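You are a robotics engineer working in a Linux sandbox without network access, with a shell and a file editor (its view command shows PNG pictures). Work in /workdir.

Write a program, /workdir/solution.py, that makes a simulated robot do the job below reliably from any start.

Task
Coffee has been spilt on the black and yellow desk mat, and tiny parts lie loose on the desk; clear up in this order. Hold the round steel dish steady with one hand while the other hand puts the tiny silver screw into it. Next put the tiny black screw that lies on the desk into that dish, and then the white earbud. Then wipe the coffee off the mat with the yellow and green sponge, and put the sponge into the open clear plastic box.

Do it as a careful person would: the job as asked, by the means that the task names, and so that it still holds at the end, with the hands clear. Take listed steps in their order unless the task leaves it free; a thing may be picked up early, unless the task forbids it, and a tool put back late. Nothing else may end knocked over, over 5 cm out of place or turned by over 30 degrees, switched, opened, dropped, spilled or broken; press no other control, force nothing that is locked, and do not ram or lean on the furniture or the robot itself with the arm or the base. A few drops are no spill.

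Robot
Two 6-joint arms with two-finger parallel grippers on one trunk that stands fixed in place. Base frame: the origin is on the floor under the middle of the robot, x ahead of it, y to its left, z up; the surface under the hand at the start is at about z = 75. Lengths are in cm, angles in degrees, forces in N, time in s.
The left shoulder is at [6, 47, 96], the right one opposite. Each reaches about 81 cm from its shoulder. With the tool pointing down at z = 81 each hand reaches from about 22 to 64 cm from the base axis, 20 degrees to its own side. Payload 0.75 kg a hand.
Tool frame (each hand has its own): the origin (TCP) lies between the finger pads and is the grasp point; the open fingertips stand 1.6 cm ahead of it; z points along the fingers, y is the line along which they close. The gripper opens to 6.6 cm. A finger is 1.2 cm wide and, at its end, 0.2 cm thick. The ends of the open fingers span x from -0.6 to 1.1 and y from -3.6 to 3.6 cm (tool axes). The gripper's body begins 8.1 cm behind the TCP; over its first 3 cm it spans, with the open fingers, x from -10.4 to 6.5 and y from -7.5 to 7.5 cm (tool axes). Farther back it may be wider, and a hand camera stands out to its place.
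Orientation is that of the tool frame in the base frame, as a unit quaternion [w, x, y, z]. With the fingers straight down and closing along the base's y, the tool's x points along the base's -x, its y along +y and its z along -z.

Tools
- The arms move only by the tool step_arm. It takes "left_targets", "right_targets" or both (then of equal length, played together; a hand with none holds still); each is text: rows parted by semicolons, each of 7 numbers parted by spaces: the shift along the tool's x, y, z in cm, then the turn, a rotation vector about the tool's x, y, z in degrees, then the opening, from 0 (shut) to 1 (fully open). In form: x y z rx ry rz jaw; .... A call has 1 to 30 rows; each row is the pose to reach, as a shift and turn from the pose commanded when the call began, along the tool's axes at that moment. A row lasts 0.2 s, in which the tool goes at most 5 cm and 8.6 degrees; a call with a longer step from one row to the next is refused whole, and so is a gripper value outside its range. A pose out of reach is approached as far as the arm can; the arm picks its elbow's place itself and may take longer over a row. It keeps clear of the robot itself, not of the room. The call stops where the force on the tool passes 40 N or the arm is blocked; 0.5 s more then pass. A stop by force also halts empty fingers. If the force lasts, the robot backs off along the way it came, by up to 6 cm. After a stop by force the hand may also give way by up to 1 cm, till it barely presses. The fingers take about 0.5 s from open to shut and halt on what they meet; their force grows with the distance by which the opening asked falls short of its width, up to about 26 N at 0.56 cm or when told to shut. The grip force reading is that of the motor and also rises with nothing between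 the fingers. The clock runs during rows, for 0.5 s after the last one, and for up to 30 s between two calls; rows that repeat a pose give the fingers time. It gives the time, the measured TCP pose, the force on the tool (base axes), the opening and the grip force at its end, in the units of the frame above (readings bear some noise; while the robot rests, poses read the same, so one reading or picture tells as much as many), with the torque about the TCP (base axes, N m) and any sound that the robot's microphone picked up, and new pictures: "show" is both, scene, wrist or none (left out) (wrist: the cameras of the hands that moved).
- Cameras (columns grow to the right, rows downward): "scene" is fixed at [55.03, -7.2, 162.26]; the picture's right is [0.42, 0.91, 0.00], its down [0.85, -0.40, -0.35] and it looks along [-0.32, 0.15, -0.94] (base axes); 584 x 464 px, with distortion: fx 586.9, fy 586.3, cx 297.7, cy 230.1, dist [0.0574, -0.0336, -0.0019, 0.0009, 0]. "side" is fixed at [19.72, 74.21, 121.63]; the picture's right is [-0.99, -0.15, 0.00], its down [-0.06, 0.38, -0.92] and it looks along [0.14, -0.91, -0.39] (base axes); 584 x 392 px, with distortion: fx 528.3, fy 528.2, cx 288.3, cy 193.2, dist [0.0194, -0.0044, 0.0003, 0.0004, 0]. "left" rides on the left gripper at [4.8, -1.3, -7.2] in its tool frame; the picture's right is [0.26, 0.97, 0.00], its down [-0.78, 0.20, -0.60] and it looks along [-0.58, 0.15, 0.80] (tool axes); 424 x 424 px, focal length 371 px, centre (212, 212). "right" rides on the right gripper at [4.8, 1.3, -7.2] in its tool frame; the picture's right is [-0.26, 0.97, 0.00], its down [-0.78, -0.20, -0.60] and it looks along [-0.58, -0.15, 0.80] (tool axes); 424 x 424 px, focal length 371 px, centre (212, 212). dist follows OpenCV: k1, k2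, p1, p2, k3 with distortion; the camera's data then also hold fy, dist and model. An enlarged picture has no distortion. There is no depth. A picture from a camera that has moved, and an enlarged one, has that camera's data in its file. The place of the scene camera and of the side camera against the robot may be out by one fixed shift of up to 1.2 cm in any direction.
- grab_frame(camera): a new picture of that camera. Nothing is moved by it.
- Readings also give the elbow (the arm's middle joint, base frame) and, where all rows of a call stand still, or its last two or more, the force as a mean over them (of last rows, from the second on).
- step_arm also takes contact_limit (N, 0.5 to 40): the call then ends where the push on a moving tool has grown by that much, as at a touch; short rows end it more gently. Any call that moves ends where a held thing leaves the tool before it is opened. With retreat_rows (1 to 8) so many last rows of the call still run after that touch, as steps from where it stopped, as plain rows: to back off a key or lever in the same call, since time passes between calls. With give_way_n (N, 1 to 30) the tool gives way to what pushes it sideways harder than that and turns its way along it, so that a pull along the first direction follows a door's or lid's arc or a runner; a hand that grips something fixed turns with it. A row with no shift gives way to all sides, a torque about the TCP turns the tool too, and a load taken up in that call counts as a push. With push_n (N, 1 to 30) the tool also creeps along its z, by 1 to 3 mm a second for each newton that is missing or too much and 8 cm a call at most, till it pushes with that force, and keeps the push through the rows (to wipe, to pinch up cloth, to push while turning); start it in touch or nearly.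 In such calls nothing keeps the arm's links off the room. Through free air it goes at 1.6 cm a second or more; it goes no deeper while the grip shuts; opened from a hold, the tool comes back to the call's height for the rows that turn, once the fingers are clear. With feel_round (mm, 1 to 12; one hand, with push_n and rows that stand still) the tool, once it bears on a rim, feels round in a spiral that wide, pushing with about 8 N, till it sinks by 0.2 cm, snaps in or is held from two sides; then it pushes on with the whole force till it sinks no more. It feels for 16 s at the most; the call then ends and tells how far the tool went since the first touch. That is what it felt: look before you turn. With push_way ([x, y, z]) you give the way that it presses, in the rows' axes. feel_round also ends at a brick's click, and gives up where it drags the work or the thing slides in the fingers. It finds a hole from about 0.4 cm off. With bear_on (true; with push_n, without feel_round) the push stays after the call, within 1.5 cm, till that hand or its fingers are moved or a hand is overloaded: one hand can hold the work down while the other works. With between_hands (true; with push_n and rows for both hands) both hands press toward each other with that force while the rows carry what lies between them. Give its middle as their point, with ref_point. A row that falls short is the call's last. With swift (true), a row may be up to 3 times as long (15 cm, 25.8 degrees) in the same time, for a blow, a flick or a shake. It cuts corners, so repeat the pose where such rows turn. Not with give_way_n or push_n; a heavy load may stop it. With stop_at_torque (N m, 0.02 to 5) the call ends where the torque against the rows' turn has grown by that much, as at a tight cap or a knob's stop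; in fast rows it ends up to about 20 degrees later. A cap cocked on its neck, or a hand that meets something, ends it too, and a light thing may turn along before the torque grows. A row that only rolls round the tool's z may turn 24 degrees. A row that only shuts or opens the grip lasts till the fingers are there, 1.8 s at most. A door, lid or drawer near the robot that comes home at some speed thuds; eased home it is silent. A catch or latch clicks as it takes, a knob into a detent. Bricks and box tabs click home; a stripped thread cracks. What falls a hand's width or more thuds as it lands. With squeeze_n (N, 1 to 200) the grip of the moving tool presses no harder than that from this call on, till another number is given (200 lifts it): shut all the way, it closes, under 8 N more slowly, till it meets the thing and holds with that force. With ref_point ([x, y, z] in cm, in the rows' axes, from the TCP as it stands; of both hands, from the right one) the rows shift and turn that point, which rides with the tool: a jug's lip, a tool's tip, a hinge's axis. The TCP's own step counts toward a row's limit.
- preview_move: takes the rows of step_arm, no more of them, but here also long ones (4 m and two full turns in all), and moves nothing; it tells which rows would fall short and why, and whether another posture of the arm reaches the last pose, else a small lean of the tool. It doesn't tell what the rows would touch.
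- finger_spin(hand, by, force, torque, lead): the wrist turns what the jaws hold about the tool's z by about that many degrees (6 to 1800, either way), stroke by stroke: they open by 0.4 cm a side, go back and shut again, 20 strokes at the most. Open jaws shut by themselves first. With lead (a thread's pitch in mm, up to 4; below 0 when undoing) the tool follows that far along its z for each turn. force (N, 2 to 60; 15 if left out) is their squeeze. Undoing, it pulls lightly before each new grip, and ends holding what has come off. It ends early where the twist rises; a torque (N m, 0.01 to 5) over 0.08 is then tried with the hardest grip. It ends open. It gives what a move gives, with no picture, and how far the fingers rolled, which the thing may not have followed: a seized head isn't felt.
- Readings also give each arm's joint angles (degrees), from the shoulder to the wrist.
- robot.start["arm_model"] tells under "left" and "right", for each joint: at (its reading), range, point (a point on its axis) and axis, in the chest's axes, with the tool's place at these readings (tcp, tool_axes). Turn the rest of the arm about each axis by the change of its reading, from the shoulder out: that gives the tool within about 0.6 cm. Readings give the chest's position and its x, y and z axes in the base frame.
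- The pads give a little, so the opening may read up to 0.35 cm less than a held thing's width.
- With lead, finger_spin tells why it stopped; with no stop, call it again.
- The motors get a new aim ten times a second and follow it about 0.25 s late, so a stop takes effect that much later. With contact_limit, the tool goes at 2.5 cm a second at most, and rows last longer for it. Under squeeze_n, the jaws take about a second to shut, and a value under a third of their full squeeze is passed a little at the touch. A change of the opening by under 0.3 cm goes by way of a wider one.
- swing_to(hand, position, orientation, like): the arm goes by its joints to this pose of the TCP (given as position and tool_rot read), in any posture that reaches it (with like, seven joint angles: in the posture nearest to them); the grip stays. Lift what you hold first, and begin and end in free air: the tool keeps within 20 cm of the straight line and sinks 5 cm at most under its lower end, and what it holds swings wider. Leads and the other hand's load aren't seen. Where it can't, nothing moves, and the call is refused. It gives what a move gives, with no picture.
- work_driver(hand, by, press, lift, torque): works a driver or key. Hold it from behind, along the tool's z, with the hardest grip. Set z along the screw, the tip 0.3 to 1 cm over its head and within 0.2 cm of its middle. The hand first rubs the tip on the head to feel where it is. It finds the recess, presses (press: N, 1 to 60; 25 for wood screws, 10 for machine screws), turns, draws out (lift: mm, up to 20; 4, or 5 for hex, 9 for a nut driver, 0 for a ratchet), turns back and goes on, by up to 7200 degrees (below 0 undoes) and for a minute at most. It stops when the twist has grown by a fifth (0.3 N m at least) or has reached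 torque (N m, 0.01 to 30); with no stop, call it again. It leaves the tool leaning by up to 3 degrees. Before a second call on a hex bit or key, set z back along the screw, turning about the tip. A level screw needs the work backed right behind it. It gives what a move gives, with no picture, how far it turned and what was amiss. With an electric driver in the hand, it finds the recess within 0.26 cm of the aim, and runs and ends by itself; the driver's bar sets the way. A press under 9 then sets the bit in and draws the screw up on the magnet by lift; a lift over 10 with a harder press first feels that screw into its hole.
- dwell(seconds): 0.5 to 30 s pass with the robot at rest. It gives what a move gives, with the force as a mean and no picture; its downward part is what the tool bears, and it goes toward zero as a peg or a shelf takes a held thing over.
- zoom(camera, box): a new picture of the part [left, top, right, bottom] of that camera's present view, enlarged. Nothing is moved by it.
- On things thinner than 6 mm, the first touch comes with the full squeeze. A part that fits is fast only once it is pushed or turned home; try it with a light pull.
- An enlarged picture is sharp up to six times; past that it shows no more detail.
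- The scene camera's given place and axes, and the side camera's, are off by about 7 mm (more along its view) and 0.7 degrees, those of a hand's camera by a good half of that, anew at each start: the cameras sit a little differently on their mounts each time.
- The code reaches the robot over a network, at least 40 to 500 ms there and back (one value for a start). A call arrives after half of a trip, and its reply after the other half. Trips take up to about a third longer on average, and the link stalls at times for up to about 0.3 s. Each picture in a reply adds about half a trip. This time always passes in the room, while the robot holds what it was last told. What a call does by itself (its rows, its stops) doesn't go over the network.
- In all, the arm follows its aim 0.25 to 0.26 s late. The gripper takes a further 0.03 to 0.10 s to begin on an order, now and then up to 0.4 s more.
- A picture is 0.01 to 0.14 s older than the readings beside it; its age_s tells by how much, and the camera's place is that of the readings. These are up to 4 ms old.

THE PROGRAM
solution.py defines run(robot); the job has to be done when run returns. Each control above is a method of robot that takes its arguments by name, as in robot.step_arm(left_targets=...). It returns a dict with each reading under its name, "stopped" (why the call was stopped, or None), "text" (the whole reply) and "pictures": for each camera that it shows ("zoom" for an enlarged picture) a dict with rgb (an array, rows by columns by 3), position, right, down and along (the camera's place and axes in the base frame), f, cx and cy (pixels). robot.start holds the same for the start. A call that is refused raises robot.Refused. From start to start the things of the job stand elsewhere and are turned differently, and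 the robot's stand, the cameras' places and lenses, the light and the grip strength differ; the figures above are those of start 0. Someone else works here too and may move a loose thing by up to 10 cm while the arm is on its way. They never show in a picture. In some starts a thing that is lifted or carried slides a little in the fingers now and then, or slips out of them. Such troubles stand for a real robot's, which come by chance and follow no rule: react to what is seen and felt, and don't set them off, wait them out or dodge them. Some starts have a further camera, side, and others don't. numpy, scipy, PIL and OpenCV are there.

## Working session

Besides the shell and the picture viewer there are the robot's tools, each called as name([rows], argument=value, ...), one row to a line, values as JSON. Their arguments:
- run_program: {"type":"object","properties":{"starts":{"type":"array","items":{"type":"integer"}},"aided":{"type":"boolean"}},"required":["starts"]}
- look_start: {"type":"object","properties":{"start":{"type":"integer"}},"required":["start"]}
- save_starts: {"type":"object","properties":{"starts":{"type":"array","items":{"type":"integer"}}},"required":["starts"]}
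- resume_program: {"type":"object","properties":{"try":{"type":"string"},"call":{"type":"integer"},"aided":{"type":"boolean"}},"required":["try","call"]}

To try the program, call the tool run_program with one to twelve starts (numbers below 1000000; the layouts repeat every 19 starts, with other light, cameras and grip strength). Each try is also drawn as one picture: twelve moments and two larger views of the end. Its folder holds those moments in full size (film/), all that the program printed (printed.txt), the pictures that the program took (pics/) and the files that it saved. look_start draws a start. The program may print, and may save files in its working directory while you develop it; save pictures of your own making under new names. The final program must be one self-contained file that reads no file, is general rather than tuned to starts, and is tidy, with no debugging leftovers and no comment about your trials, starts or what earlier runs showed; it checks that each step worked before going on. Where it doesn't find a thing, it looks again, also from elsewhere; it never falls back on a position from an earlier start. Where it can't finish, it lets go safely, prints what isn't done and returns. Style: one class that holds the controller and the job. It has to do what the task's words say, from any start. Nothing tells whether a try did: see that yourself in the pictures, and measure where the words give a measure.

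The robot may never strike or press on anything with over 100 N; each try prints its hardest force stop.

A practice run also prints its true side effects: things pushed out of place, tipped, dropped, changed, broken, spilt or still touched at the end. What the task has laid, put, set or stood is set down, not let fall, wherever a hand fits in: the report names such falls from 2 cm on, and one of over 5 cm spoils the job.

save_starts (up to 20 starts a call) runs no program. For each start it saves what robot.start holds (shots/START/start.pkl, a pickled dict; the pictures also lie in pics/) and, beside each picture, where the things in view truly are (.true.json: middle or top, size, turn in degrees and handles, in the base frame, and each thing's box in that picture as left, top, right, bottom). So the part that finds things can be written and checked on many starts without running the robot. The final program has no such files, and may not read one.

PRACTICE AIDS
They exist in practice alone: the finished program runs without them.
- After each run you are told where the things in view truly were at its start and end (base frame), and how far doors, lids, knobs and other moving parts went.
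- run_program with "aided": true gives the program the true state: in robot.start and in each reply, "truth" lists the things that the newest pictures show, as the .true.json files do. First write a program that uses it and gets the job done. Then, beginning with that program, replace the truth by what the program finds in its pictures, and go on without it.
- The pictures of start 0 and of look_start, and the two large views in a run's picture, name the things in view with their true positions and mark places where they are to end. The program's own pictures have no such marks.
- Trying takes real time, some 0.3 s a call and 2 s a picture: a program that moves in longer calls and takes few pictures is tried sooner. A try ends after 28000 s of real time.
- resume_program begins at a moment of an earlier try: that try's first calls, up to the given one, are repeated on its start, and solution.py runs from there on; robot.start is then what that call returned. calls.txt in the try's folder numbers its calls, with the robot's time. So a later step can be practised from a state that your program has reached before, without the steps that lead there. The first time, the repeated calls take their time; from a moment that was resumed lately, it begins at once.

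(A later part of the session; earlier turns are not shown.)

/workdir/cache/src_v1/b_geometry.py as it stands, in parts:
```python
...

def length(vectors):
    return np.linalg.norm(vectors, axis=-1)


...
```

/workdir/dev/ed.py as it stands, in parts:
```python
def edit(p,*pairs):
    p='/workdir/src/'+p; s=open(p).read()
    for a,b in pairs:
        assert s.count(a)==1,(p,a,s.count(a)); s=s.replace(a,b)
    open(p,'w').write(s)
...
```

```bash
cd /workdir; head -c 29000 src/n_steps.py
```

```text
    # -------- the map of the desk

    def survey(self):
        """Look the desk over with all cameras and map what is on it."""
        tours = [self.tour(arm) for arm in self.arms]
        tiles = self.scene_tiles()
        if not self.calibrated:
            self.wood = {views[0].camera: wood_hue(views) for views in (tiles, *tours)}
            self.calibrate([self.placed(tile) for tile in tiles], tours)
        self.chart([self.placed(view) for view in tiles + tours[0] + tours[1]])

    def chart(self, views):
        found = {"dish": find_rim(views, WORK_AREA, DISH), "box": find_rim(views, WORK_AREA, BOX),
                 "sponge": find_sponge(views, WORK_AREA)}
        views = [without(view, filter(None, found.values())) for view in views]
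        self.coffee = find_coffee(views, self.wiped or WORK_AREA)
        for name in self.loose:
            if name == "earbud":
                found[name] = find_earbud(views, WORK_AREA)
            else:
                found[name] = find_screw(views, WORK_AREA, black=name == "black screw")
            views = [without(view, filter(None, [found[name]])) for view in views]
        self.things = {name: thing for name, thing in found.items() if thing}
        print("chart", {n: (t.place, round(t.yaw), round(t.score, 2)) for n, t in self.things.items()}, self.coffee is not None and (self.coffee.mean(0), len(self.coffee)))  #DEV

    def thing(self, name):
        if name not in self.things:
            raise Setback(f"the {name} is not in sight")
        return self.things[name]

    def look_at(self, place, radius, *arms):
        return [self.scene_close_up(around(place, radius)), *map(self.hand_view, arms)]

    def has_moved(self, name, views):
        """Whether the views clearly show the dish or the box in a new place, which is then mapped."""
        thing = self.thing(name)
        found = find_rim(views, around(thing.place, 19), thing.shape)
        print("follow", name, found and (found.place - thing.place, round(found.yaw - thing.yaw), found.score))  #DEV
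        if found and found.score > 0.55 and 0.6 < length(found.place - thing.place) < 12:
            self.things[name] = found
        return self.things[name] is not thing

    def confirmed(self, name, seen):
        """A thing as the hand over it sees it. Unseen, it counts only once a second survey has found it there."""
        thing = self.thing(name)
        print("seen", seen and (seen.place - thing.place, round(seen.yaw - thing.yaw), seen.score, seen.shade))  #DEV
        if seen and length(seen.place - thing.place) < 1.2 and abs(np.sin(np.radians(seen.yaw - thing.yaw))) < 0.5:
            return seen
        if length(thing.place - self.doubted) < 0.6:
            return thing
        self.doubted = thing.place
        raise Setback(f"the {name} is not seen where it was")

    # -------- planning

    def choose(self, arm, poses, costs, opening, ignore=(), balls=NO_BALLS):
        """The cheapest of the poses that is in reach and has room, and its cost."""
        poses[:, 5] = (poses[:, 5] - arm.easy_yaw + 180) % 360 - 180 + arm.easy_yaw
        twist = abs(poses[:, 5] - arm.easy_yaw)
        costs = np.where((stretch(arm, poses) < REACH - 0.6) & (twist < 125), costs + (twist / 100) ** 2, np.inf)
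        best = None, np.inf
        for batch in np.array_split(np.argsort(costs), len(costs) // 400 + 1):
            if costs[batch[0]] >= best[1]:
                break
            body = arm_at(arm, poses[batch], opening)
            bulky = body[:, body[0, :, 3] > 0]
            backed = bulky - 7 * at_level(axes_of(poses[batch])[:, None, :, 2], 0)
            hard = np.min([(bulky[..., 2] - bulky[..., 3]).min(1) - DESK - 3, gap_to_balls(body, balls),
                           gap_to_balls(backed, balls)], 0)
            room = np.min([hard, *(gap_to_thing(body, thing) for name, thing in self.things.items() if name not in ignore)], 0)
            total = np.where((hard > -0.3) & (room > -1), costs[batch] + 16 * np.maximum(0.8 - room, 0) ** 2, np.inf)
            if total.min() < best[1]:
                best = poses[batch[np.argmin(total)]], total.min()
        return best

    def plan_pick(self, arm, name, balls=NO_BALLS):
        """Pose, cost and opening for gripping a part that lies on the desk."""
        part, plans = self.thing(name), []
        for opening, extra in ((3.4, 1.0), (4.4, 0.0)) if part.shape is EARBUD else ((1.3, 1.0), (2.0, 0.0)):
            if part.shape is EARBUD:
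                poses = poses_from([part.place], [DESK + EARBUD_RADIUS], leans(40, 4), range(0, 360, 20))
                poses[:, :3] += 0.65 * axes_of(poses)[..., 2]
                poses[:, 2] = np.maximum(poses[:, 2], resting_on(poses, opening, DESK + 0.2)[:, 2])
                costs, ease = extra, (20, 14)
            else:
                skews = np.add.outer([0, 180], range(-45, 46, 15)).ravel()
                poses = poses_from([part.place + 0.5 * heading(part.yaw)], [DESK + 0.3], leans(32, 4), part.yaw + skews)
                poses[:, :3] += 0.3 * axes_of(poses)[..., 2]
                poses = resting_on(poses, opening, DESK)
                costs, ease = extra + (((poses[:, 5] - part.yaw + 90) % 180 - 90) / 20) ** 2, (14, 10)
            costs = costs + ((np.degrees(np.arcsin(axes_of(poses)[:, 2, :2])) / ease) ** 2).sum(1)
            plans.append((*self.choose(arm, poses, costs, opening, [name], balls), opening))
        return min(plans, key=lambda plan: plan[1])

    def plan_drop(self, arm, yaw, opening, balls=NO_BALLS):
        """Pose and cost for letting a part go just over the floor of the dish."""
        dish = self.thing("dish")
        spots = np.vstack([[0, 0], 2.6 * heading(np.arange(0, 360, 45))])
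        poses = poses_from(dish.place + spots, [DISH_FLOOR], leans(42, 7), yaw + np.arange(-120, 121, 30))
        poses = resting_on(poses, opening, DISH_FLOOR + 0.45)
        offsets = poses[:, :2] - dish.place
        costs = (length(poses[:, 3:5]) / 25) ** 2 + (length(offsets) / 4) ** 2 + ((poses[:, 5] - yaw) / 150) ** 2
        costs += ~shows_over_rim(self.scene, dish, poses[:, :2])
        for spot in self.spots.values():
            costs += np.maximum(2.6 - length(offsets - spot), 0) ** 2
        ring = heading(np.arange(0, 360, 5))
        wall = np.vstack([at_level(dish.place + radius * ring, z) for radius, z in ((7.3, DISH.top), (6.6, DISH_FLOOR + 1))])
        return self.choose(arm, poses, costs, opening, ["dish"], np.vstack([at_level(wall, 0.8), balls]))

    def plan_holds(self, arm):
        """Poses and costs for pinching the rim of the dish at various places on the arm's side."""
        for way in arm.side * np.array([90, 120, 60, 150, 30]):
            rim = self.thing("dish").place + 7.25 * heading(way)
            poses = poses_from([rim], [DISH.top - 0.1], [RIM_LEAN * heading(way)], [way - 90, way + 90])
            poses[:, :3] += axes_of(poses)[..., 2]
            pose, cost = self.choose(arm, poses, abs(heading(way)[0]), RIM_OPENING, ["dish"])
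            if pose is not None:
                yield pose, cost

    def plan_stowing(self, name, steadied):
        """Choose the hand that takes the part, its poses, and where the other hand holds the dish."""
        best = SimpleNamespace(cost=np.inf)
        for least, arm in sorted(((self.plan_pick(arm, name)[1], arm) for arm in self.arms), key=lambda pair: pair[0]):
            helper = self.other(arm)
            for hold, hold_cost in self.plan_holds(helper) if steadied else [(None, 0)]:
                if least + hold_cost >= best.cost:
                    continue
                balls = arm_at(helper, hold, RIM_OPENING) + [0, 0, 0, 1.3] if steadied else NO_BALLS
                pick, pick_cost, opening = self.plan_pick(arm, name, balls)
                drop, drop_cost = (None, np.inf) if pick is None else self.plan_drop(arm, pick[5], opening, balls)
                if hold_cost + pick_cost + drop_cost >= best.cost:
                    continue
                over_pick, over_drop = backed_to(pick, HOVER), backed_to(drop, HOVER)
                busy = swept_by(arm, [arm.home, at_height(over_pick, CRUISE), pick, over_pick, over_drop, drop,
                                      at_height(over_drop, CRUISE + 2), arm.home], opening)
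                if gap_to_balls(busy, balls) > -0.8:
                    best = SimpleNamespace(cost=hold_cost + pick_cost + drop_cost, arm=arm, pick=pick, opening=opening,
                                           drop=drop, hold=hold, busy=busy)
        if best.cost == np.inf:
            raise Setback(f"neither hand can bring the {name} to the dish")
        print("plan", name, best.arm.name, best.pick, best.opening, best.drop, best.hold, round(best.cost, 1))  #DEV
        return best

    def watch(self, arm, place, busy):
        """Have the idle hand keep a place in view, from beside the space that the other arm needs."""
        ways, distances, tilts = poses_from(range(0, 360, 10), [30, 35, 40, 45], [0, 10, 20, 30]).T
        poses = np.c_[np.zeros((len(ways), 3)), -tilts[:, None] * heading(ways), ways]
        axes = axes_of(poses)
        eye = at_level(place, DESK + 3) - distances[:, None] * (axes @ arm.camera_axes @ [0, -0.22, 1])
        poses[:, :3] = eye - axes @ (arm.camera_place - TIP)
        aside = (poses[:, 0] > 24) & ((poses[:, 1] - place[1]) * arm.side > 0)
        costs = np.where(aside, (distances - 30) / 10 + tilts / 15, np.inf)
        pose = self.choose(arm, poses, costs, OPEN, (), busy + [0, 0, 0, 3])[0]
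        print("watch", pose)  #DEV
        self.move(arm, arm.home if pose is None else pose, opening=OPEN)

    # -------- the small parts

    def holds(self, arm):
        least, most = arm.hold.widths
        return least <= self.width(arm) <= most and self.force(arm) > 1.5

    def carry(self, arm, *path, speed=1.3, free=True):
        for pose in path:
            for _ in range(4):
                arrived = self.move(arm, pose, speed=speed, free=free)
                print("carry", self.pose(arm), self.width(arm), self.reading[arm.name + "_grasp_force"], self.reading["stopped"])  #DEV
                if not self.holds(arm):
                    raise Setback(f"the {arm.hold.name} is not in the fingers")
                if arrived:
                    break

    def hold_dish(self, arm, pose):
        self.hover(arm, pose, RIM_OPENING)
        if self.has_moved("dish", self.look_at(self.thing("dish").place, 19, arm)):
            raise Setback("the dish has been moved")
        self.descend(arm, pose)
        arm.hold = SimpleNamespace(name="dish", pose=pose, opening=RIM_OPENING, widths=(0.05, 1.2))
        self.grip(arm, 0.0, squeeze=7)
        print("dish", self.pose(arm) - pose, self.width(arm), self.force(arm))  #DEV
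        if not self.holds(arm):
            raise Setback("the fingers missed the rim of the dish")

    def pick_up(self, arm, name, pose, opening):
        part = self.thing(name)
        self.hover(arm, pose, opening)
        view = without(self.hand_view(arm), [thing for thing in self.things.values() if thing is not part])
        area = around(part.place, 5)
        if part.shape is EARBUD:
            pose = shifted(pose, *(self.confirmed(name, find_earbud([view], area)).place - part.place))
            self.descend(arm, pose)
            arm.hold = SimpleNamespace(name=name, pose=shifted(pose, z=0.2), opening=opening, widths=(0.6, 3.0))
            self.grip(arm, 0.0, squeeze=12)
        else:
            seen = min(screws_in(view, area), key=lambda screw: length(screw.place - part.place), default=None)
            skid = 0.2 * heading(bearing(pose[:2] - arm.shoulder[:2]))      # of the fingertips, as they bear down
            pose = shifted(pose, *(self.confirmed(name, seen).place - part.place - skid))
            preload = PRELOAD + 0.08 * self.setbacks
            self.descend(arm, shifted(pose, z=-preload))
            print("touch", self.pose(arm) - pose)  #DEV
            self.hand_view(arm)  #DEV
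            self.move(arm, resting_on(pose, 0.6, DESK - preload), opening=0.9, free=False)
            arm.hold = SimpleNamespace(name=name, pose=shifted(pose, z=0.2), opening=opening, widths=(0.06, 1.7))
            self.grip(arm, 0.0, free=False)
        print("gripped", self.pose(arm) - pose, self.width(arm), self.force(arm))  #DEV
        if not self.holds(arm):
            raise Setback(f"the fingers missed the {name}")
        del self.things[name]

    def set_into_dish(self, arm, pose):
        helper, opening = self.other(arm), arm.hold.opening
        for _ in range(4):
            for height in (DISH.top + 1.8, HOVER + 0.8):
                path = [backed_to(self.pose(arm), height), backed_to(pose, height)]
                if "box" not in self.things or gap_to_thing(swept_by(arm, path, opening), self.things["box"]) > 0.5:
                    break
            self.carry(arm, *path)
            if helper.hold and not self.holds(helper):
                raise Setback("the dish is no longer held")
            if helper.hold or not self.has_moved("dish", self.look_at(self.thing("dish").place, 19, helper)):
                break
            pose = self.plan_drop(arm, pose[5], opening)[0]
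            if pose is None:
                raise Setback("the dish has been moved out of reach")
            self.watch(helper, pose[:2], swept_by(arm, [path[-1], backed_to(pose, HOVER), pose], opening))
        self.carry(arm, backed_to(pose, pose[2] + 1.3), speed=1.0)
        self.carry(arm, pose, speed=0.6, free=False)
        self.spots[arm.hold.name] = pose[:2] - self.thing("dish").place
        arm.hold = None
        self.grip(arm, self.width(arm) + 1.0)

    def dish_clutter(self):
        views = self.look_at(self.thing("dish").place, 9)
        self.has_moved("dish", views)
        print("clutter", clutter_in(views[0], self.thing("dish")))  #DEV
        return clutter_in(views[0], self.thing("dish"))

    def stow(self, name, steadied=False):
        """Put a part into the dish. It is in once the dish shows it, or once it was let go there and is off the desk."""
        left_in_dish = name in self.spots and name not in self.things
        if name in self.things:
            self.spots.pop(name, None)
            self.clutter = min(self.clutter, self.dish_clutter())
            plan = self.plan_stowing(name, steadied)
            if steadied:
                self.hold_dish(self.other(plan.arm), plan.hold)
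            else:
                self.watch(self.other(plan.arm), self.thing("dish").place, plan.busy)
            self.pick_up(plan.arm, name, plan.pick, plan.opening)
            self.set_into_dish(plan.arm, plan.drop)
            self.clear_hands()
        if not left_in_dish and self.dish_clutter() < self.clutter + 0.6:
            raise Setback(f"the {name} is not in sight")
        self.loose.remove(name)
        self.clutter = np.inf

    # -------- the sponge

    def take_sponge(self, arm, yaw):
        """The sponge is as wide as the open hand: one finger goes down first and nudges it in under the other."""
        sponge = self.thing("sponge")
        self.hover(arm, np.r_[sponge.place - 4 * heading(yaw), DESK, 0, 0, yaw], OPEN, HOVER + 2.5)
        seen = self.confirmed("sponge", find_sponge([self.hand_view(arm)], around(sponge.place, 12)))
        yaw = aligned(yaw, seen.yaw)
        middle = seen.place + SPONGE_OFFSET * heading(yaw)
        del self.things["sponge"]

        def tilted(side, angle, out, z):
            across = side * heading(yaw + 90)
            reach, rise = OPEN / 2 * heading(angle)
            return np.r_[middle + across * (OPEN / 2 + out - reach), z + rise, across * angle, yaw]

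        def way_in(side):
            brink = SPONGE.top - 0.6
            stages = (14, 0.6, brink), (14, -0.2, brink), (0, -0.7, brink), (0, -1.0, SPONGE_GRIP)
            return np.array([tilted(side, *stage) for stage in stages])

        def room(side):
            gaps = [gap_to_thing(hand_at(way_in(side), OPEN), thing).min() for thing in self.things.values()]
            liking = 0.1 * heading(yaw + 90)[1] * side * arm.side * (-1) ** self.setbacks
            return min(*gaps, 1.0, REACH - stretch(arm, way_in(side)).max()) + liking

        first, *rest = way_in(max((-1, 1), key=room))
        print("room", room(-1), room(1))  #DEV
        self.move(arm, at_height(first, HOVER + 0.8), speed=1.3)
        self.move(arm, shifted(first, z=1.5), speed=1.0)
        self.move(arm, first, speed=0.6)
        self.move(arm, *rest, speed=0.6)
        arm.hold = SimpleNamespace(name="sponge", pose=shifted(rest[-1], z=1.8), opening=OPEN, widths=(3.0, 5.5))
        self.grip(arm, 4.0)
        self.carry(arm, shifted(rest[-1], z=2.5))

    def wipe(self, arm, depth):
        centre = (self.coffee.min(0) + self.coffee.max(0)) / 2
        near, far = (np.r_[centre + [SPONGE_OFFSET, side * arm.side * STROKE], SPONGE_GRIP - depth, 0, 0, 0]
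                     for side in (-1, 1))
        height = max(self.pose(arm)[2], near[2] + 2.6)
        path = swept_by(arm, [self.pose(arm), at_height(near, height)], OPEN)
        if any(gap_to_thing(path[path[:, 2] < height + 1], thing) < 3 for thing in self.things.values()):
            height = max(height, BOX.top + 3)
            self.carry(arm, at_height(self.pose(arm), height))
        self.carry(arm, at_height(near, height), shifted(near, z=1.4))
        self.wiped = self.wiped or around(centre, 9)
        self.carry(arm, near, far, near, far, near, speed=0.8, free=False)

    def over_box(self, arm):
        """The pose for letting the sponge go: any deeper, and the open fingers would jam in the rim."""
        box = self.thing("box")
        yaw = aligned(arm.easy_yaw, box.yaw)
        return np.r_[box.place + SPONGE_OFFSET * heading(yaw), BOX.top - 0.1, -20 * heading(yaw), yaw]

    def bring_to_box(self, arm):
        height = BOX.top + 4.2
        level = at_height(self.over_box(arm) * [1, 1, 1, 0, 0, 1], height)
        self.carry(arm, at_height(self.pose(arm), height), level)

    def inspect_mat(self, arm):
        """Look for coffee that is left. Where the arm hides the place, the other hand looks from closer by."""
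        helper, middle = self.other(arm), self.coffee.mean(0)
        views = self.look_at(middle, 14, helper)
        print("cover", [in_sight(v, at_level(self.coffee, MAT)).mean() for v in views])  #DEV
        if np.any([in_sight(view, at_level(self.coffee, MAT)) for view in views], 0).mean() < 0.9:
            raise Setback("the wiped place is hidden by the arm")
        self.coffee = find_coffee(views, self.wiped)
        print("coffee", self.coffee is not None and (self.coffee.mean(0), len(self.coffee)))  #DEV

    def set_into_box(self, arm):
        for _ in range(4):
            if not self.has_moved("box", self.look_at(self.thing("box").place, 19, self.other(arm))):
                break
            self.bring_to_box(arm)
        pose = self.over_box(arm)
        self.carry(arm, shifted(pose, z=1.5), pose, speed=0.8)
        arm.hold.pose = pose
        self.let_go(arm)

    def tuck_in(self, arm):
        """Press the sponge down, in case it hangs in the box, and see that it lies there."""
        box = self.thing("box")
        pose = self.over_box(arm)
        self.hover(arm, at_height(shifted(pose, *(-3 * heading(pose[5]))) * [1, 1, 1, 0, 0, 1], CRUISE), OPEN, CRUISE)
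        seen = find_sponge([self.hand_view(arm)], around(box.place, 12))
        print("boxed", seen and (seen.place - box.place, round(seen.yaw - box.yaw), seen.score))  #DEV
        if not seen or not lies_in(seen, box):
            raise Setback("the sponge does not lie in the box")

    def mop_up(self):
        arm, box, sponge = self.left, self.thing("box"), self.thing("sponge")
        if self.coffee is None and not self.wiped:
            raise Setback("the coffee is not in sight")
        if not lies_in(sponge, box):
            yaw = aligned(arm.easy_yaw, sponge.yaw)
            spill = sponge.place if self.coffee is None else self.coffee.mean(0)
            stops = [np.r_[sponge.place + shift * heading(yaw), z, lean * heading(yaw + 90), yaw]
                     for shift, z, lean in ((-4, CRUISE, 0), (1, HOVER, 14), (1, HOVER, -14), (1, SPONGE_GRIP, 0))]
            stops += [np.r_[spill, HOVER, 0, 0, 0], at_height(self.over_box(arm), CRUISE) * [1, 1, 1, 0, 0, 1]]
            self.watch(self.other(arm), (box.place + spill) / 2, swept_by(arm, stops, OPEN))
            self.take_sponge(arm, yaw)
            for depth in (0.2, 0.4, 0.6, 0.8):
                if self.coffee is not None:
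                    self.wipe(arm, depth)
                self.bring_to_box(arm)
                if self.coffee is not None:
                    self.inspect_mat(arm)
                if self.coffee is None:
                    break
            else:
                raise Setback("coffee is left on the mat")
            self.set_into_box(arm)
            self.tuck_in(arm)
            self.clear_hands()
        if self.coffee is not None:
            raise Setback("coffee is left on the mat")

    # -------- the whole job

    def let_go(self, arm):
        """Open the hand. The sponge may cling to the open fingers, so they feel for it and open again."""
        hold = arm.hold
        self.grip(arm, hold.opening)
        for _ in range(5 if hold.name == "sponge" else 0):
            print("let go", self.pose(arm) - hold.pose, self.width(arm))  #DEV
            self.grip(arm, 4.5)
            if not self.holds(arm):
                break
            self.move(arm, shifted(self.pose(arm), z=0.3), speed=0.6)
            self.grip(arm, OPEN)
        arm.hold = None

    def clear_hands(self):
        """Put back what a hand still holds and park both arms; the hand on the dish goes last."""
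        for arm in sorted(self.arms, key=lambda arm: bool(arm.hold) and arm.hold.name == "dish"):
            if arm.hold and not self.holds(arm):
                arm.hold = None
            if arm.hold:
                here, home = self.pose(arm), arm.hold.pose
                if length((here - home)[:2]) > 2:
                    height = max(here[2], HOVER + 2 * (arm.hold.name == "sponge"))
                    self.move(arm, backed_to(here, height), backed_to(home, height), speed=1.3)
                if arm.hold.name != "dish":
                    self.descend(arm, home)
                self.let_go(arm)
            self.park(arm)

    def attempt(self, step):
        """Try a step till it has worked, each time from a fresh map of the desk."""
        for self.setbacks in range(ATTEMPTS):
            try:
                if self.setbacks or not self.calibrated:
                    self.clear_hands()
                    self.survey()
                step()
                return True
            except Setback as setback:
                print("Setback:", setback)
        return False

    def run(self):
        steps = {"put the silver screw into the steadied dish": lambda: self.stow("silver screw", steadied=True),
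                 "put the black screw into the dish": lambda: self.stow("black screw"),
                 "put the earbud into the dish": lambda: self.stow("earbud"),
                 "wipe up the coffee and put the sponge into the box": self.mop_up}
        for text, step in list(steps.items()):
            if not self.attempt(step):
                break
            del steps[text]
        for _ in range(3):
            try:
                self.clear_hands()
                break
            except Setback as setback:
                print("Setback:", setback)
        print("Not done: " + "; ".join(steps) if steps else "The desk is cleared.")


def run(robot):
    DeskJob(robot).run()
```

```bash
cd /workdir; tail -c +29001 src/n_steps.py
```

```text
(no output)
```

```bash
cd /workdir/dev; cat ed.py build.py tail_log.py tail_job.py o.sh q4.py; sed -n 1,60p q1.py; ls ../runs
```

```text
def edit(p,*pairs):
    p='/workdir/src/'+p; s=open(p).read()
    for a,b in pairs:
        assert s.count(a)==1,(p,a,s.count(a)); s=s.replace(a,b)
    open(p,'w').write(s)
def between(p,a,b,new):
    p='/workdir/src/'+p; s=open(p).read(); i=s.index(a); k=s.index(b,i) if b else len(s); open(p,'w').write(s[:i]+new+s[k:])
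import glob,sys
src=''.join(open(f).read() for f in sorted(glob.glob('/workdir/src/[a-y]_*.py')))
open('/workdir/dev/sol.py','w').write(src)
if len(sys.argv)==1: src=''.join(l for l in src.splitlines(True) if not l.rstrip().endswith('#DEV'))
for t in sys.argv[1:]: src+=open('/workdir/dev/'+t).read()
open('/workdir/solution.py','w').write(src)


import pickle, sys, traceback, zlib
class Logged:
    def __init__(s, r):
        s.r = r; s.start = r.start; s.Refused = r.Refused; s.log = [('start', {}, r.start)]
    def __getattr__(s, n):
        def f(**k):
            try: r = getattr(s.r, n)(**k)
            except s.Refused as e:
                s.log.append((n, k, {'refused': str(e)})); raise
            s.log.append((n, k, r)); return r
        return f
def run(robot):
    import builtins
    L = Logged(robot); out = open('out.txt', 'w'); old = builtins.print
    np.set_printoptions(precision=2, suppress=True, linewidth=170)
    def pr(*a, **k): old('[%d]' % (len(L.log) - 1), *a, file=out, flush=True)
    builtins.print = pr
    try: main(L)
    except Exception: pr(traceback.format_exc()); old('CRASH')
    finally:
        builtins.print = old; pickle.dump(L.log, open('log.pkl', 'wb'))
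def snap(j,p,cam='side',r=45):
    if cam not in j.robot.start['pictures']: return
    v=make_view(j.robot.start['pictures'][cam]); u=project(v,np.array(p[:3],float)); h,w=v.rgb.shape[:2]
    u=np.clip(u,r,[w-r,h-r])
    j.robot.zoom(camera=cam,box=[int(x) for x in (*(u-r),*(u+r))])
def main(robot):
    DeskJob(robot).run()
sed 's/array(//g; s/np.float[0-9]*(//g; s/\([0-9]\.[0-9][0-9]\)[0-9]*/\1/g; s/  */ /g; s/[()]//g' /workdir/runs/$1/out.txt
from q1 import *
import sol; sol.print=lambda *a:0
np.set_printoptions(precision=0,suppress=True)
class Stop(Exception): pass
for s in range(19):
    j=job(s)
    for n in list(j.loose): j.things.pop(n,None)
    c=np.array([t for t in truth(s) if t['name']=='opened home computer'][0]['centre'][:2] if any(t['name']=='opened home computer' for t in truth(s)) else [45.3,51])-[45.3,51]+[38.2,26.3]
    g=grid_over(around(c,2.5),.3).reshape(-1,2); j.coffee=g[length(g-c)<2.4]
    P={}
    j.move=lambda a,*p,**k:P.__setitem__(a.name,within_reach(a,p[-1])); j.pose=lambda a:P[a.name]
    def stop(*a): raise Stop
    j.take_sponge=stop
    try: j.mop_up()
    except Stop: pass
    P['left']=within_reach(j.left,at_height(j.over_box(j.left)*[1,1,1,0,0,1],85.2))
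    def motors(a):
        A=axes_of(P[a.name]); return inverse(a,P[a.name][:3]-A@TIP,A,inverse(a,P[a.name][:3]-A@TIP,A,a.at))
    j.motors=motors; j.robot.grab_frame=lambda camera:j.reading
    V=[j.past_arms(changed(j.scene,camera='scene',clear=j.scene.clear.copy())),j.hand_view(j.right)]
    b=j.things['box']; rim=at_level(outline(BOX.size,BOX.corner,b.yaw)[0]+b.place,BOX.top)
    S=[in_sight(v,at_level(j.coffee,MAT)) for v in V]; R=[in_sight(v,rim) for v in V]
    print(s,P['right'],'coffee %.2f %.2f any %.2f px %.2f'%(S[0].mean(),S[1].mean(),np.any(S,0).mean(),pixel_size(V[1],at_level(c,MAT))),'box %.2f %.2f any %.2f'%(R[0].mean(),R[1].mean(),np.any(R,0).mean()),within_reach(j.left,j.over_box(j.left))[3:])
from replay import *
from sol import *
from summ import truth
import time
def job(s):
    st=pickle.load(open(f'/workdir/shots/{s}/start.pkl','rb')); j=DeskJob(Fake([('start',{},st)]))
    T=truth(s); sc=[t for t in T if t['name']=='case screw']; T={t['name']:t for t in T}
    c=np.array(T['sponge']['corners'])[:,:2]; T['sponge']['yaw']=bearing(max([c[1]-c[0],c[2]-c[1]],key=length))
    for n,t,sh in (('dish',T['steel parts dish'],DISH),('box',T['parts box'],BOX),('sponge',T['sponge'],SPONGE),('earbud',T.get('earbud'),EARBUD),('silver screw',sc[0],SCREW),('black screw',sc[1],SCREW)):
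        if t: j.things[n]=sighting(sh,t['centre'][:2],t['yaw']+180,1)
    return j
if __name__=='__main__':
  import sol; sol.print=lambda *a:0
  np.set_printoptions(precision=0,suppress=True)
  for s in range(19):
    j=job(s); t0=time.time(); o=''
    for n in ('silver screw','black screw','earbud'):
        try:
            P=j.plan_stowing(n,n[0]=='s'); arm,pick,op,drop=P.arm,P.pick,P.opening,P.drop; aid=P.hold if n[0]=='s' else j.plan_watch(j.other(arm),drop[:2],P.busy); p=j.things.pop(n); j.stowed[n]=drop[:2]-j.things['dish'].place
            room=min(gap_to_thing(hand_at(pick,op),t) for t in j.things.values())
            o+=' | %s pr%s sk%.0f y%.0f o%.1f r%.1f dl%.0f a%.0f'%(arm.name[0],np.degrees(np.arcsin(axes_of(pick)[2,:2])),(pick[5]-p.yaw+90)%180-90,pick[5],op,room,length(drop[3:5]),bearing(aid[:2]-j.things['dish'].place))
        except Setback as e: o+=' | '+str(e)
    print(s,o,'%.0fs'%(time.time()-t0))
002_start0
003_start0
003_start12
003_start5
003_start7
004_start3
005_start3
006_start1
007_start19
007_start20
007_start21
007_start22
007_start23
007_start24
007_start25
007_start26
007_start27
007_start28
008_start0
008_start1
008_start3
009_start0
010_start0
011_start0
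012_start1
012_start10
012_start15
012_start17
012_start18
012_start2
012_start4
012_start7
013_start2
014_start2
015_start2
016_start2
017_start10
018_start10
019_start10
```

```bash
cd /workdir/dev; python3 - <<'E'
from ed import *
edit('b_geometry.py',('''def length(vectors):''','''def aligned(yaw_near, yaw):
    """Of a yaw and its opposite, the one that is nearer."""
    return (yaw - yaw_near + 90) % 180 - 90 + yaw_near


def length(vectors):'''))
E
python3 build.py tail_log.py tail_job.py; time python3 q4.py
```

```text
0 [ 37.  -1. 101.  -3. -20.  80.] coffee 0.00 1.00 any 1.00 px 0.15 box 0.12 0.81 any 0.81 [ -0.  20. -90.]
1 [ 39.   0. 101.  -7. -19.  70.] coffee 0.00 1.00 any 1.00 px 0.14 box 0.09 0.77 any 0.77 [ -0.  20. -90.]
2 [ 29.   5. 101. -13. -15.  50.] coffee 0.00 1.00 any 1.00 px 0.13 box 0.14 0.76 any 0.80 [ -0.  20. -90.]
3 [ 29.   4. 105. -10. -17.  60.] coffee 0.00 1.00 any 1.00 px 0.15 box 0.13 0.79 any 0.79 [ -0.  20. -90.]
4 [ 34.   0. 101.  -7. -19.  70.] coffee 0.32 1.00 any 1.00 px 0.14 box 0.26 0.77 any 0.92 [ -0.  20. -90.]
5 [ 31.   5. 101. -10. -17.  60.] coffee 0.00 1.00 any 1.00 px 0.13 box 0.07 0.76 any 0.76 [ -0.  20. -90.]
6 [ 31.   2. 101. -10. -17.  60.] coffee 0.15 1.00 any 1.00 px 0.13 box 0.23 0.79 any 0.93 [ -0.  20. -90.]
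7 [ 38.  -1. 101.  -3. -20.  80.] coffee 1.00 1.00 any 1.00 px 0.15 box 0.94 0.80 any 0.97 [ -0.  20. -90.]
8 [ 26.   2. 104. -13. -15.  50.] coffee 0.00 1.00 any 1.00 px 0.14 box 0.10 0.77 any 0.77 [ -0.  20. -90.]
9 [ 34.   1. 101.  -7. -19.  70.] coffee 1.00 1.00 any 1.00 px 0.14 box 0.38 0.87 any 0.87 [-20.  -0.   0.]
10 [ 34.   0. 101.  -7. -19.  70.] coffee 0.80 1.00 any 1.00 px 0.14 box 0.32 0.77 any 0.97 [ -0.  20. -90.]
11 [ 37.  -1. 101.  -3. -20.  80.] coffee 0.31 1.00 any 1.00 px 0.15 box 0.16 0.80 any 0.92 [ -0.  20. -90.]
12 [ 28.  10.  97. -23. -19.  40.] coffee 0.20 1.00 any 1.00 px 0.13 box 0.23 0.76 any 0.85 [ -0.  20. -90.]
13 [ 34.   0. 101.  -7. -19.  70.] coffee 0.00 1.00 any 1.00 px 0.14 box 0.10 0.77 any 0.77 [ -0.  20. -90.]
14 [ 38.  -1. 101.  -3. -20.  80.] coffee 0.00 1.00 any 1.00 px 0.15 box 0.23 0.80 any 0.88 [ -0.  20. -90.]
15 [ 42.   0.  97.  -5. -30.  80.] coffee 0.02 1.00 any 1.00 px 0.16 box 0.24 0.87 any 0.93 [ -0.  20. -90.]
16 [ 31.   5. 101. -10. -17.  60.] coffee 0.00 1.00 any 1.00 px 0.13 box 0.04 0.76 any 0.76 [ -0.  20. -90.]
17 [ 42.  -6. 101.  -3. -20.  80.] coffee 0.00 1.00 any 1.00 px 0.15 box 0.08 0.76 any 0.76 [ -4.  24. -90.]
18 [ 38.  -1. 101.  -3. -20.  80.] coffee 0.00 1.00 any 1.00 px 0.15 box 0.23 0.80 any 0.80 [ -0.  20. -90.]
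real	0m2.810s
user	0m2.576s
sys	0m0.193s
```

View /workdir/start0/pics/000_scene.png

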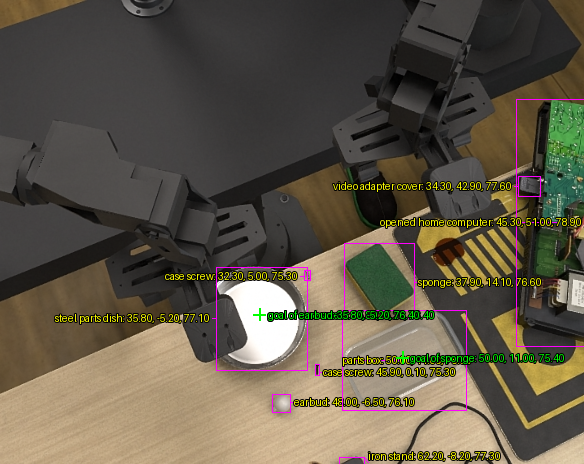

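run_program(starts=[0,7,10,17], aided=true)

```text
start 0: the program ran to its end; ended at 499 s after 220 calls; force stops 0; side effects: none; picture: runs/020_start0/film.png
truly, at the start (base frame, cm): steel parts dish middle [35.8, -5.2, 77.1], turned -88.0 degrees; case screw middle [32.3, 5.0, 75.3], turned -10.0 degrees; parts dish top [35.8, -5.2, 76.4], turned -88.0 degrees; case screw middle [45.9, 0.1, 75.3], turned -25.0 degrees; earbud middle [48.0, -6.5, 76.1], turned -28.0 degrees; sponge middle [37.9, 14.1, 76.6]; screw tub top [50.0, 11.0, 75.4], turned -90.0 degrees; parts box middle [50.0, 11.0, 78.0], turned -90.0 degrees; soldering iron middle [62.2, -7.8, 78.8], turned -90.0 degrees; iron stand middle [62.2, -8.2, 77.3], turned -90.0 degrees; circuit board middle [60.6, -23.2, 76.0], turned -86.0 degrees; video adapter cover middle [34.3, 42.9, 77.6], turned -37.0 degrees; soldering station switch middle [68.7, 4.6, 82.0], turned to -0.0 degrees (shut 0.0, open 44.0); circuit board middle [60.6, -32.2, 76.0], turned -114.0 degrees; opened home computer middle [45.3, 51.0, 78.9], turned -37.0 degrees; temperature dial middle [68.8, 6.6, 78.1], turned to 0.0 degrees (shut 0.0, open 270.0)
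truly, at the end (base frame, cm): steel parts dish middle [35.4, -5.2, 77.1], turned -83.0 degrees; case screw middle [36.2, -5.6, 76.7], turned -37.0 degrees; parts dish top [35.4, -5.2, 76.4], turned -83.0 degrees; case screw middle [38.2, -6.7, 76.7], turned 41.0 degrees; earbud middle [32.9, -7.4, 77.5], turned -28.0 degrees; sponge middle [49.9, 10.4, 77.0]; screw tub top [50.0, 11.0, 75.4], turned -90.0 degrees; video adapter cover middle [34.3, 42.9, 77.6], turned -37.0 degrees; opened home computer middle [45.3, 51.0, 78.9], turned -37.0 degrees; desk mat middle [49.9, 65.0, 75.1], turned -90.0 degrees; memory chip middle [57.9, -48.9, 75.3], turned -102.0 degrees; memory chip middle [58.4, -43.8, 75.3], turned -66.0 degrees; solder wick middle [59.5, -38.5, 75.4], turned -115.0 degrees; memory chip middle [62.2, -46.2, 75.3], turned -128.0 degrees
truly, parts that move: soldering station switch turns from 0 (shut) to 44 (open) degrees: -0 at the start, -0 to -0 on the way, -0 at the end; temperature dial turns from 0 (shut) to 270 (open) degrees: 0 at the start, 0 to 0 on the way, 0 at the end; right key slides from 0 (shut) to 4 (open) mm: -0 at the start, -0 to -0 on the way, -0 at the end; down key slides from 0 (shut) to 4 (open) mm: -0 at the start, -0 to -0 on the way, -0 at the end; left key slides from 0 (shut) to 4 (open) mm: -0 at the start, -0 to -0 on the way, -0 at the end

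start 7: the program ran to its end; ended at 396 s after 162 calls; force stops 0; side effects: none; picture: runs/020_start7/film.png
truly, at the start (base frame, cm): steel parts dish middle [43.9, -9.6, 77.1], turned -146.0 degrees; case screw middle [38.4, 7.6, 75.3], turned -45.0 degrees; parts dish top [43.9, -9.6, 76.4], turned -146.0 degrees; case screw middle [34.7, 5.3, 75.3], turned 81.0 degrees; earbud middle [34.9, -25.6, 76.1], turned -151.0 degrees; sponge middle [35.1, 14.2, 76.6]; screw tub top [50.0, 11.0, 75.4], turned -90.0 degrees; parts box middle [50.0, 11.0, 78.0], turned -90.0 degrees; soldering iron middle [62.2, -7.8, 78.8], turned -90.0 degrees; video adapter cover middle [34.3, 42.9, 77.6], turned -37.0 degrees; iron stand middle [62.2, -8.2, 77.3], turned -90.0 degrees; circuit board middle [60.6, -23.2, 76.0], turned -86.0 degrees; soldering station switch middle [68.7, 4.6, 82.0], turned to -0.0 degrees (shut 0.0, open 44.0); circuit board middle [60.6, -32.2, 76.0], turned -114.0 degrees; temperature dial middle [68.8, 6.6, 78.1], turned to 0.0 degrees (shut 0.0, open 270.0); opened home computer middle [45.3, 51.0, 78.9], turned -37.0 degrees
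truly, at the end (base frame, cm): steel parts dish middle [44.2, -9.4, 77.1], turned -149.0 degrees; case screw middle [44.3, -9.5, 76.7], turned -18.0 degrees; parts dish top [44.2, -9.5, 76.4], turned -149.0 degrees; case screw middle [44.4, -6.5, 76.7], turned 47.0 degrees; earbud middle [41.9, -11.5, 77.5], turned -151.0 degrees; sponge middle [50.0, 10.4, 77.0]; screw tub top [50.0, 11.0, 75.4], turned -90.0 degrees; video adapter cover middle [34.3, 42.9, 77.6], turned -37.0 degrees; opened home computer middle [45.3, 51.0, 78.9], turned -37.0 degrees; desk mat middle [49.9, 65.0, 75.1], turned -90.0 degrees; memory chip middle [57.9, -48.9, 75.3], turned -102.0 degrees; memory chip middle [58.4, -43.8, 75.3], turned -66.0 degrees; solder wick middle [59.5, -38.5, 75.4], turned -115.0 degrees; memory chip middle [62.2, -46.2, 75.3], turned -128.0 degrees
truly, parts that move: soldering station switch turns from 0 (shut) to 44 (open) degrees: -0 at the start, -0 to -0 on the way, -0 at the end; temperature dial turns from 0 (shut) to 270 (open) degrees: 0 at the start, 0 to 0 on the way, 0 at the end; right key slides from 0 (shut) to 4 (open) mm: -0 at the start, -0 to -0 on the way, -0 at the end; down key slides from 0 (shut) to 4 (open) mm: -0 at the start, -0 to -0 on the way, -0 at the end; left key slides from 0 (shut) to 4 (open) mm: -0 at the start, -0 to -0 on the way, -0 at the end; fume fan switch turns from 0 (shut) to 44 (open) degrees: -0 at the start, -0 to -0 on the way, -0 at the end

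start 10: the program ran to its end; ended at 505 s after 222 calls; force stops 0; side effects: none; picture: runs/020_start10/film.png
truly, at the start (base frame, cm): steel parts dish middle [41.0, -4.0, 77.1], turned -90.0 degrees; case screw middle [35.2, 6.9, 75.3], turned -30.0 degrees; parts dish top [41.0, -4.0, 76.4], turned -90.0 degrees; case screw middle [42.9, 8.7, 75.3], turned 175.0 degrees; earbud middle [43.2, -19.1, 76.1], turned -99.0 degrees; sponge middle [36.2, 13.1, 76.6]; screw tub top [50.0, 11.0, 75.4], turned -90.0 degrees; parts box middle [50.0, 11.0, 78.0], turned -90.0 degrees; soldering iron middle [62.2, -7.8, 78.8], turned -90.0 degrees; iron stand middle [62.2, -8.3, 77.3], turned -90.0 degrees; video adapter cover middle [34.3, 42.9, 77.6], turned -37.0 degrees; circuit board middle [60.6, -23.2, 76.0], turned -86.0 degrees; soldering station switch middle [68.7, 4.6, 82.0], turned to -0.0 degrees (shut 0.0, open 44.0); temperature dial middle [68.8, 6.6, 78.1], turned to 0.0 degrees (shut 0.0, open 270.0); circuit board middle [60.6, -32.2, 76.0], turned -114.0 degrees
truly, at the end (base frame, cm): steel parts dish middle [41.4, -3.8, 77.1], turned -94.0 degrees; case screw middle [41.8, -4.0, 76.6], turned -12.0 degrees; parts dish top [41.4, -3.8, 76.4], turned -94.0 degrees; case screw middle [38.1, -1.8, 76.7], turned 150.0 degrees; earbud middle [39.1, -5.9, 77.5], turned -99.0 degrees; sponge middle [50.1, 10.4, 77.0]; screw tub top [50.0, 11.0, 75.4], turned -90.0 degrees; video adapter cover middle [34.3, 42.9, 77.6], turned -37.0 degrees; opened home computer middle [45.3, 51.0, 78.9], turned -37.0 degrees; desk mat middle [49.9, 65.0, 75.1], turned -90.0 degrees; memory chip middle [57.9, -48.9, 75.3], turned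 -102.0 degrees; memory chip middle [58.4, -43.8, 75.3], turned -66.0 degrees; solder wick middle [59.4, -38.6, 75.4], turned -115.0 degrees; memory chip middle [62.2, -46.2, 75.3], turned -128.0 degrees; circuit board middle [60.6, -32.2, 76.0], turned -114.0 degrees
truly, parts that move: soldering station switch turns from 0 (shut) to 44 (open) degrees: -0 at the start, -0 to -0 on the way, -0 at the end; temperature dial turns from 0 (shut) to 270 (open) degrees: 0 at the start, 0 to 0 on the way, 0 at the end; right key slides from 0 (shut) to 4 (open) mm: -0 at the start, -0 to -0 on the way, -0 at the end; down key slides from 0 (shut) to 4 (open) mm: -0 at the start, -0 to -0 on the way, -0 at the end; left key slides from 0 (shut) to 4 (open) mm: -0 at the start, -0 to -0 on the way, -0 at the end; end key slides from 0 (shut) to 4 (open) mm: -0 at the start, -0 to -0 on the way, -0 at the end

start 17: the program ran to its end; ended at 381 s after 162 calls; force stops 0; side effects: none; picture: runs/020_start17/film.png
truly, at the start (base frame, cm): steel parts dish middle [46.0, -9.0, 77.1], turned -90.0 degrees; case screw middle [36.3, -9.9, 75.3], turned 143.0 degrees; parts dish top [46.0, -9.0, 76.4], turned -90.0 degrees; case screw middle [43.8, 1.9, 75.3], turned 76.0 degrees; earbud middle [49.2, -35.2, 76.1], turned -88.0 degrees; sponge middle [43.2, 8.1, 76.6]; screw tub top [55.0, 6.0, 75.4], turned -90.0 degrees; parts box middle [55.0, 6.0, 78.0], turned -90.0 degrees; opened home computer middle [50.3, 46.0, 78.9], turned -37.0 degrees
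truly, at the end (base frame, cm): steel parts dish middle [46.8, -8.5, 77.1], turned -98.0 degrees; case screw middle [45.8, -8.5, 76.7], turned 149.0 degrees; parts dish top [46.8, -8.5, 76.4], turned -98.0 degrees; case screw middle [48.9, -10.2, 76.7], turned 49.0 degrees; earbud middle [44.6, -10.5, 77.5], turned -89.0 degrees; sponge middle [55.1, 5.7, 77.0]; screw tub top [55.0, 6.0, 75.4], turned -90.0 degrees; opened home computer middle [50.3, 46.0, 78.9], turned -37.0 degrees; desk mat middle [54.9, 60.0, 75.1], turned -90.0 degrees; memory chip middle [62.9, -53.9, 75.3], turned -102.0 degrees; memory chip middle [63.4, -48.8, 75.3], turned -66.0 degrees
truly, parts that move: right key slides from 0 (shut) to 4 (open) mm: -0 at the start, -0 to -0 on the way, -0 at the end; down key slides from 0 (shut) to 4 (open) mm: -0 at the start, -0 to -0 on the way, -0 at the end; left key slides from 0 (shut) to 4 (open) mm: -0 at the start, -0 to -0 on the way, -0 at the end; second ctrl key slides from 0 (shut) to 4 (open) mm: -0 at the start, -0 to -0 on the way, -0 at the end; end key slides from 0 (shut) to 4 (open) mm: -0 at the start, -0 to -0 on the way, -0 at the end; soldering station switch turns from 0 (shut) to 44 (open) degrees: -0 at the start, -0 to -0 on the way, -0 at the end; temperature dial turns from 0 (shut) to 270 (open) degrees: 0 at the start, 0 to 0 on the way, 0 at the end; eraser timer dial turns from 0 (shut) to 270 (open) degrees: 0 at the start, 0 to 0 on the way, 0 at the end
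```

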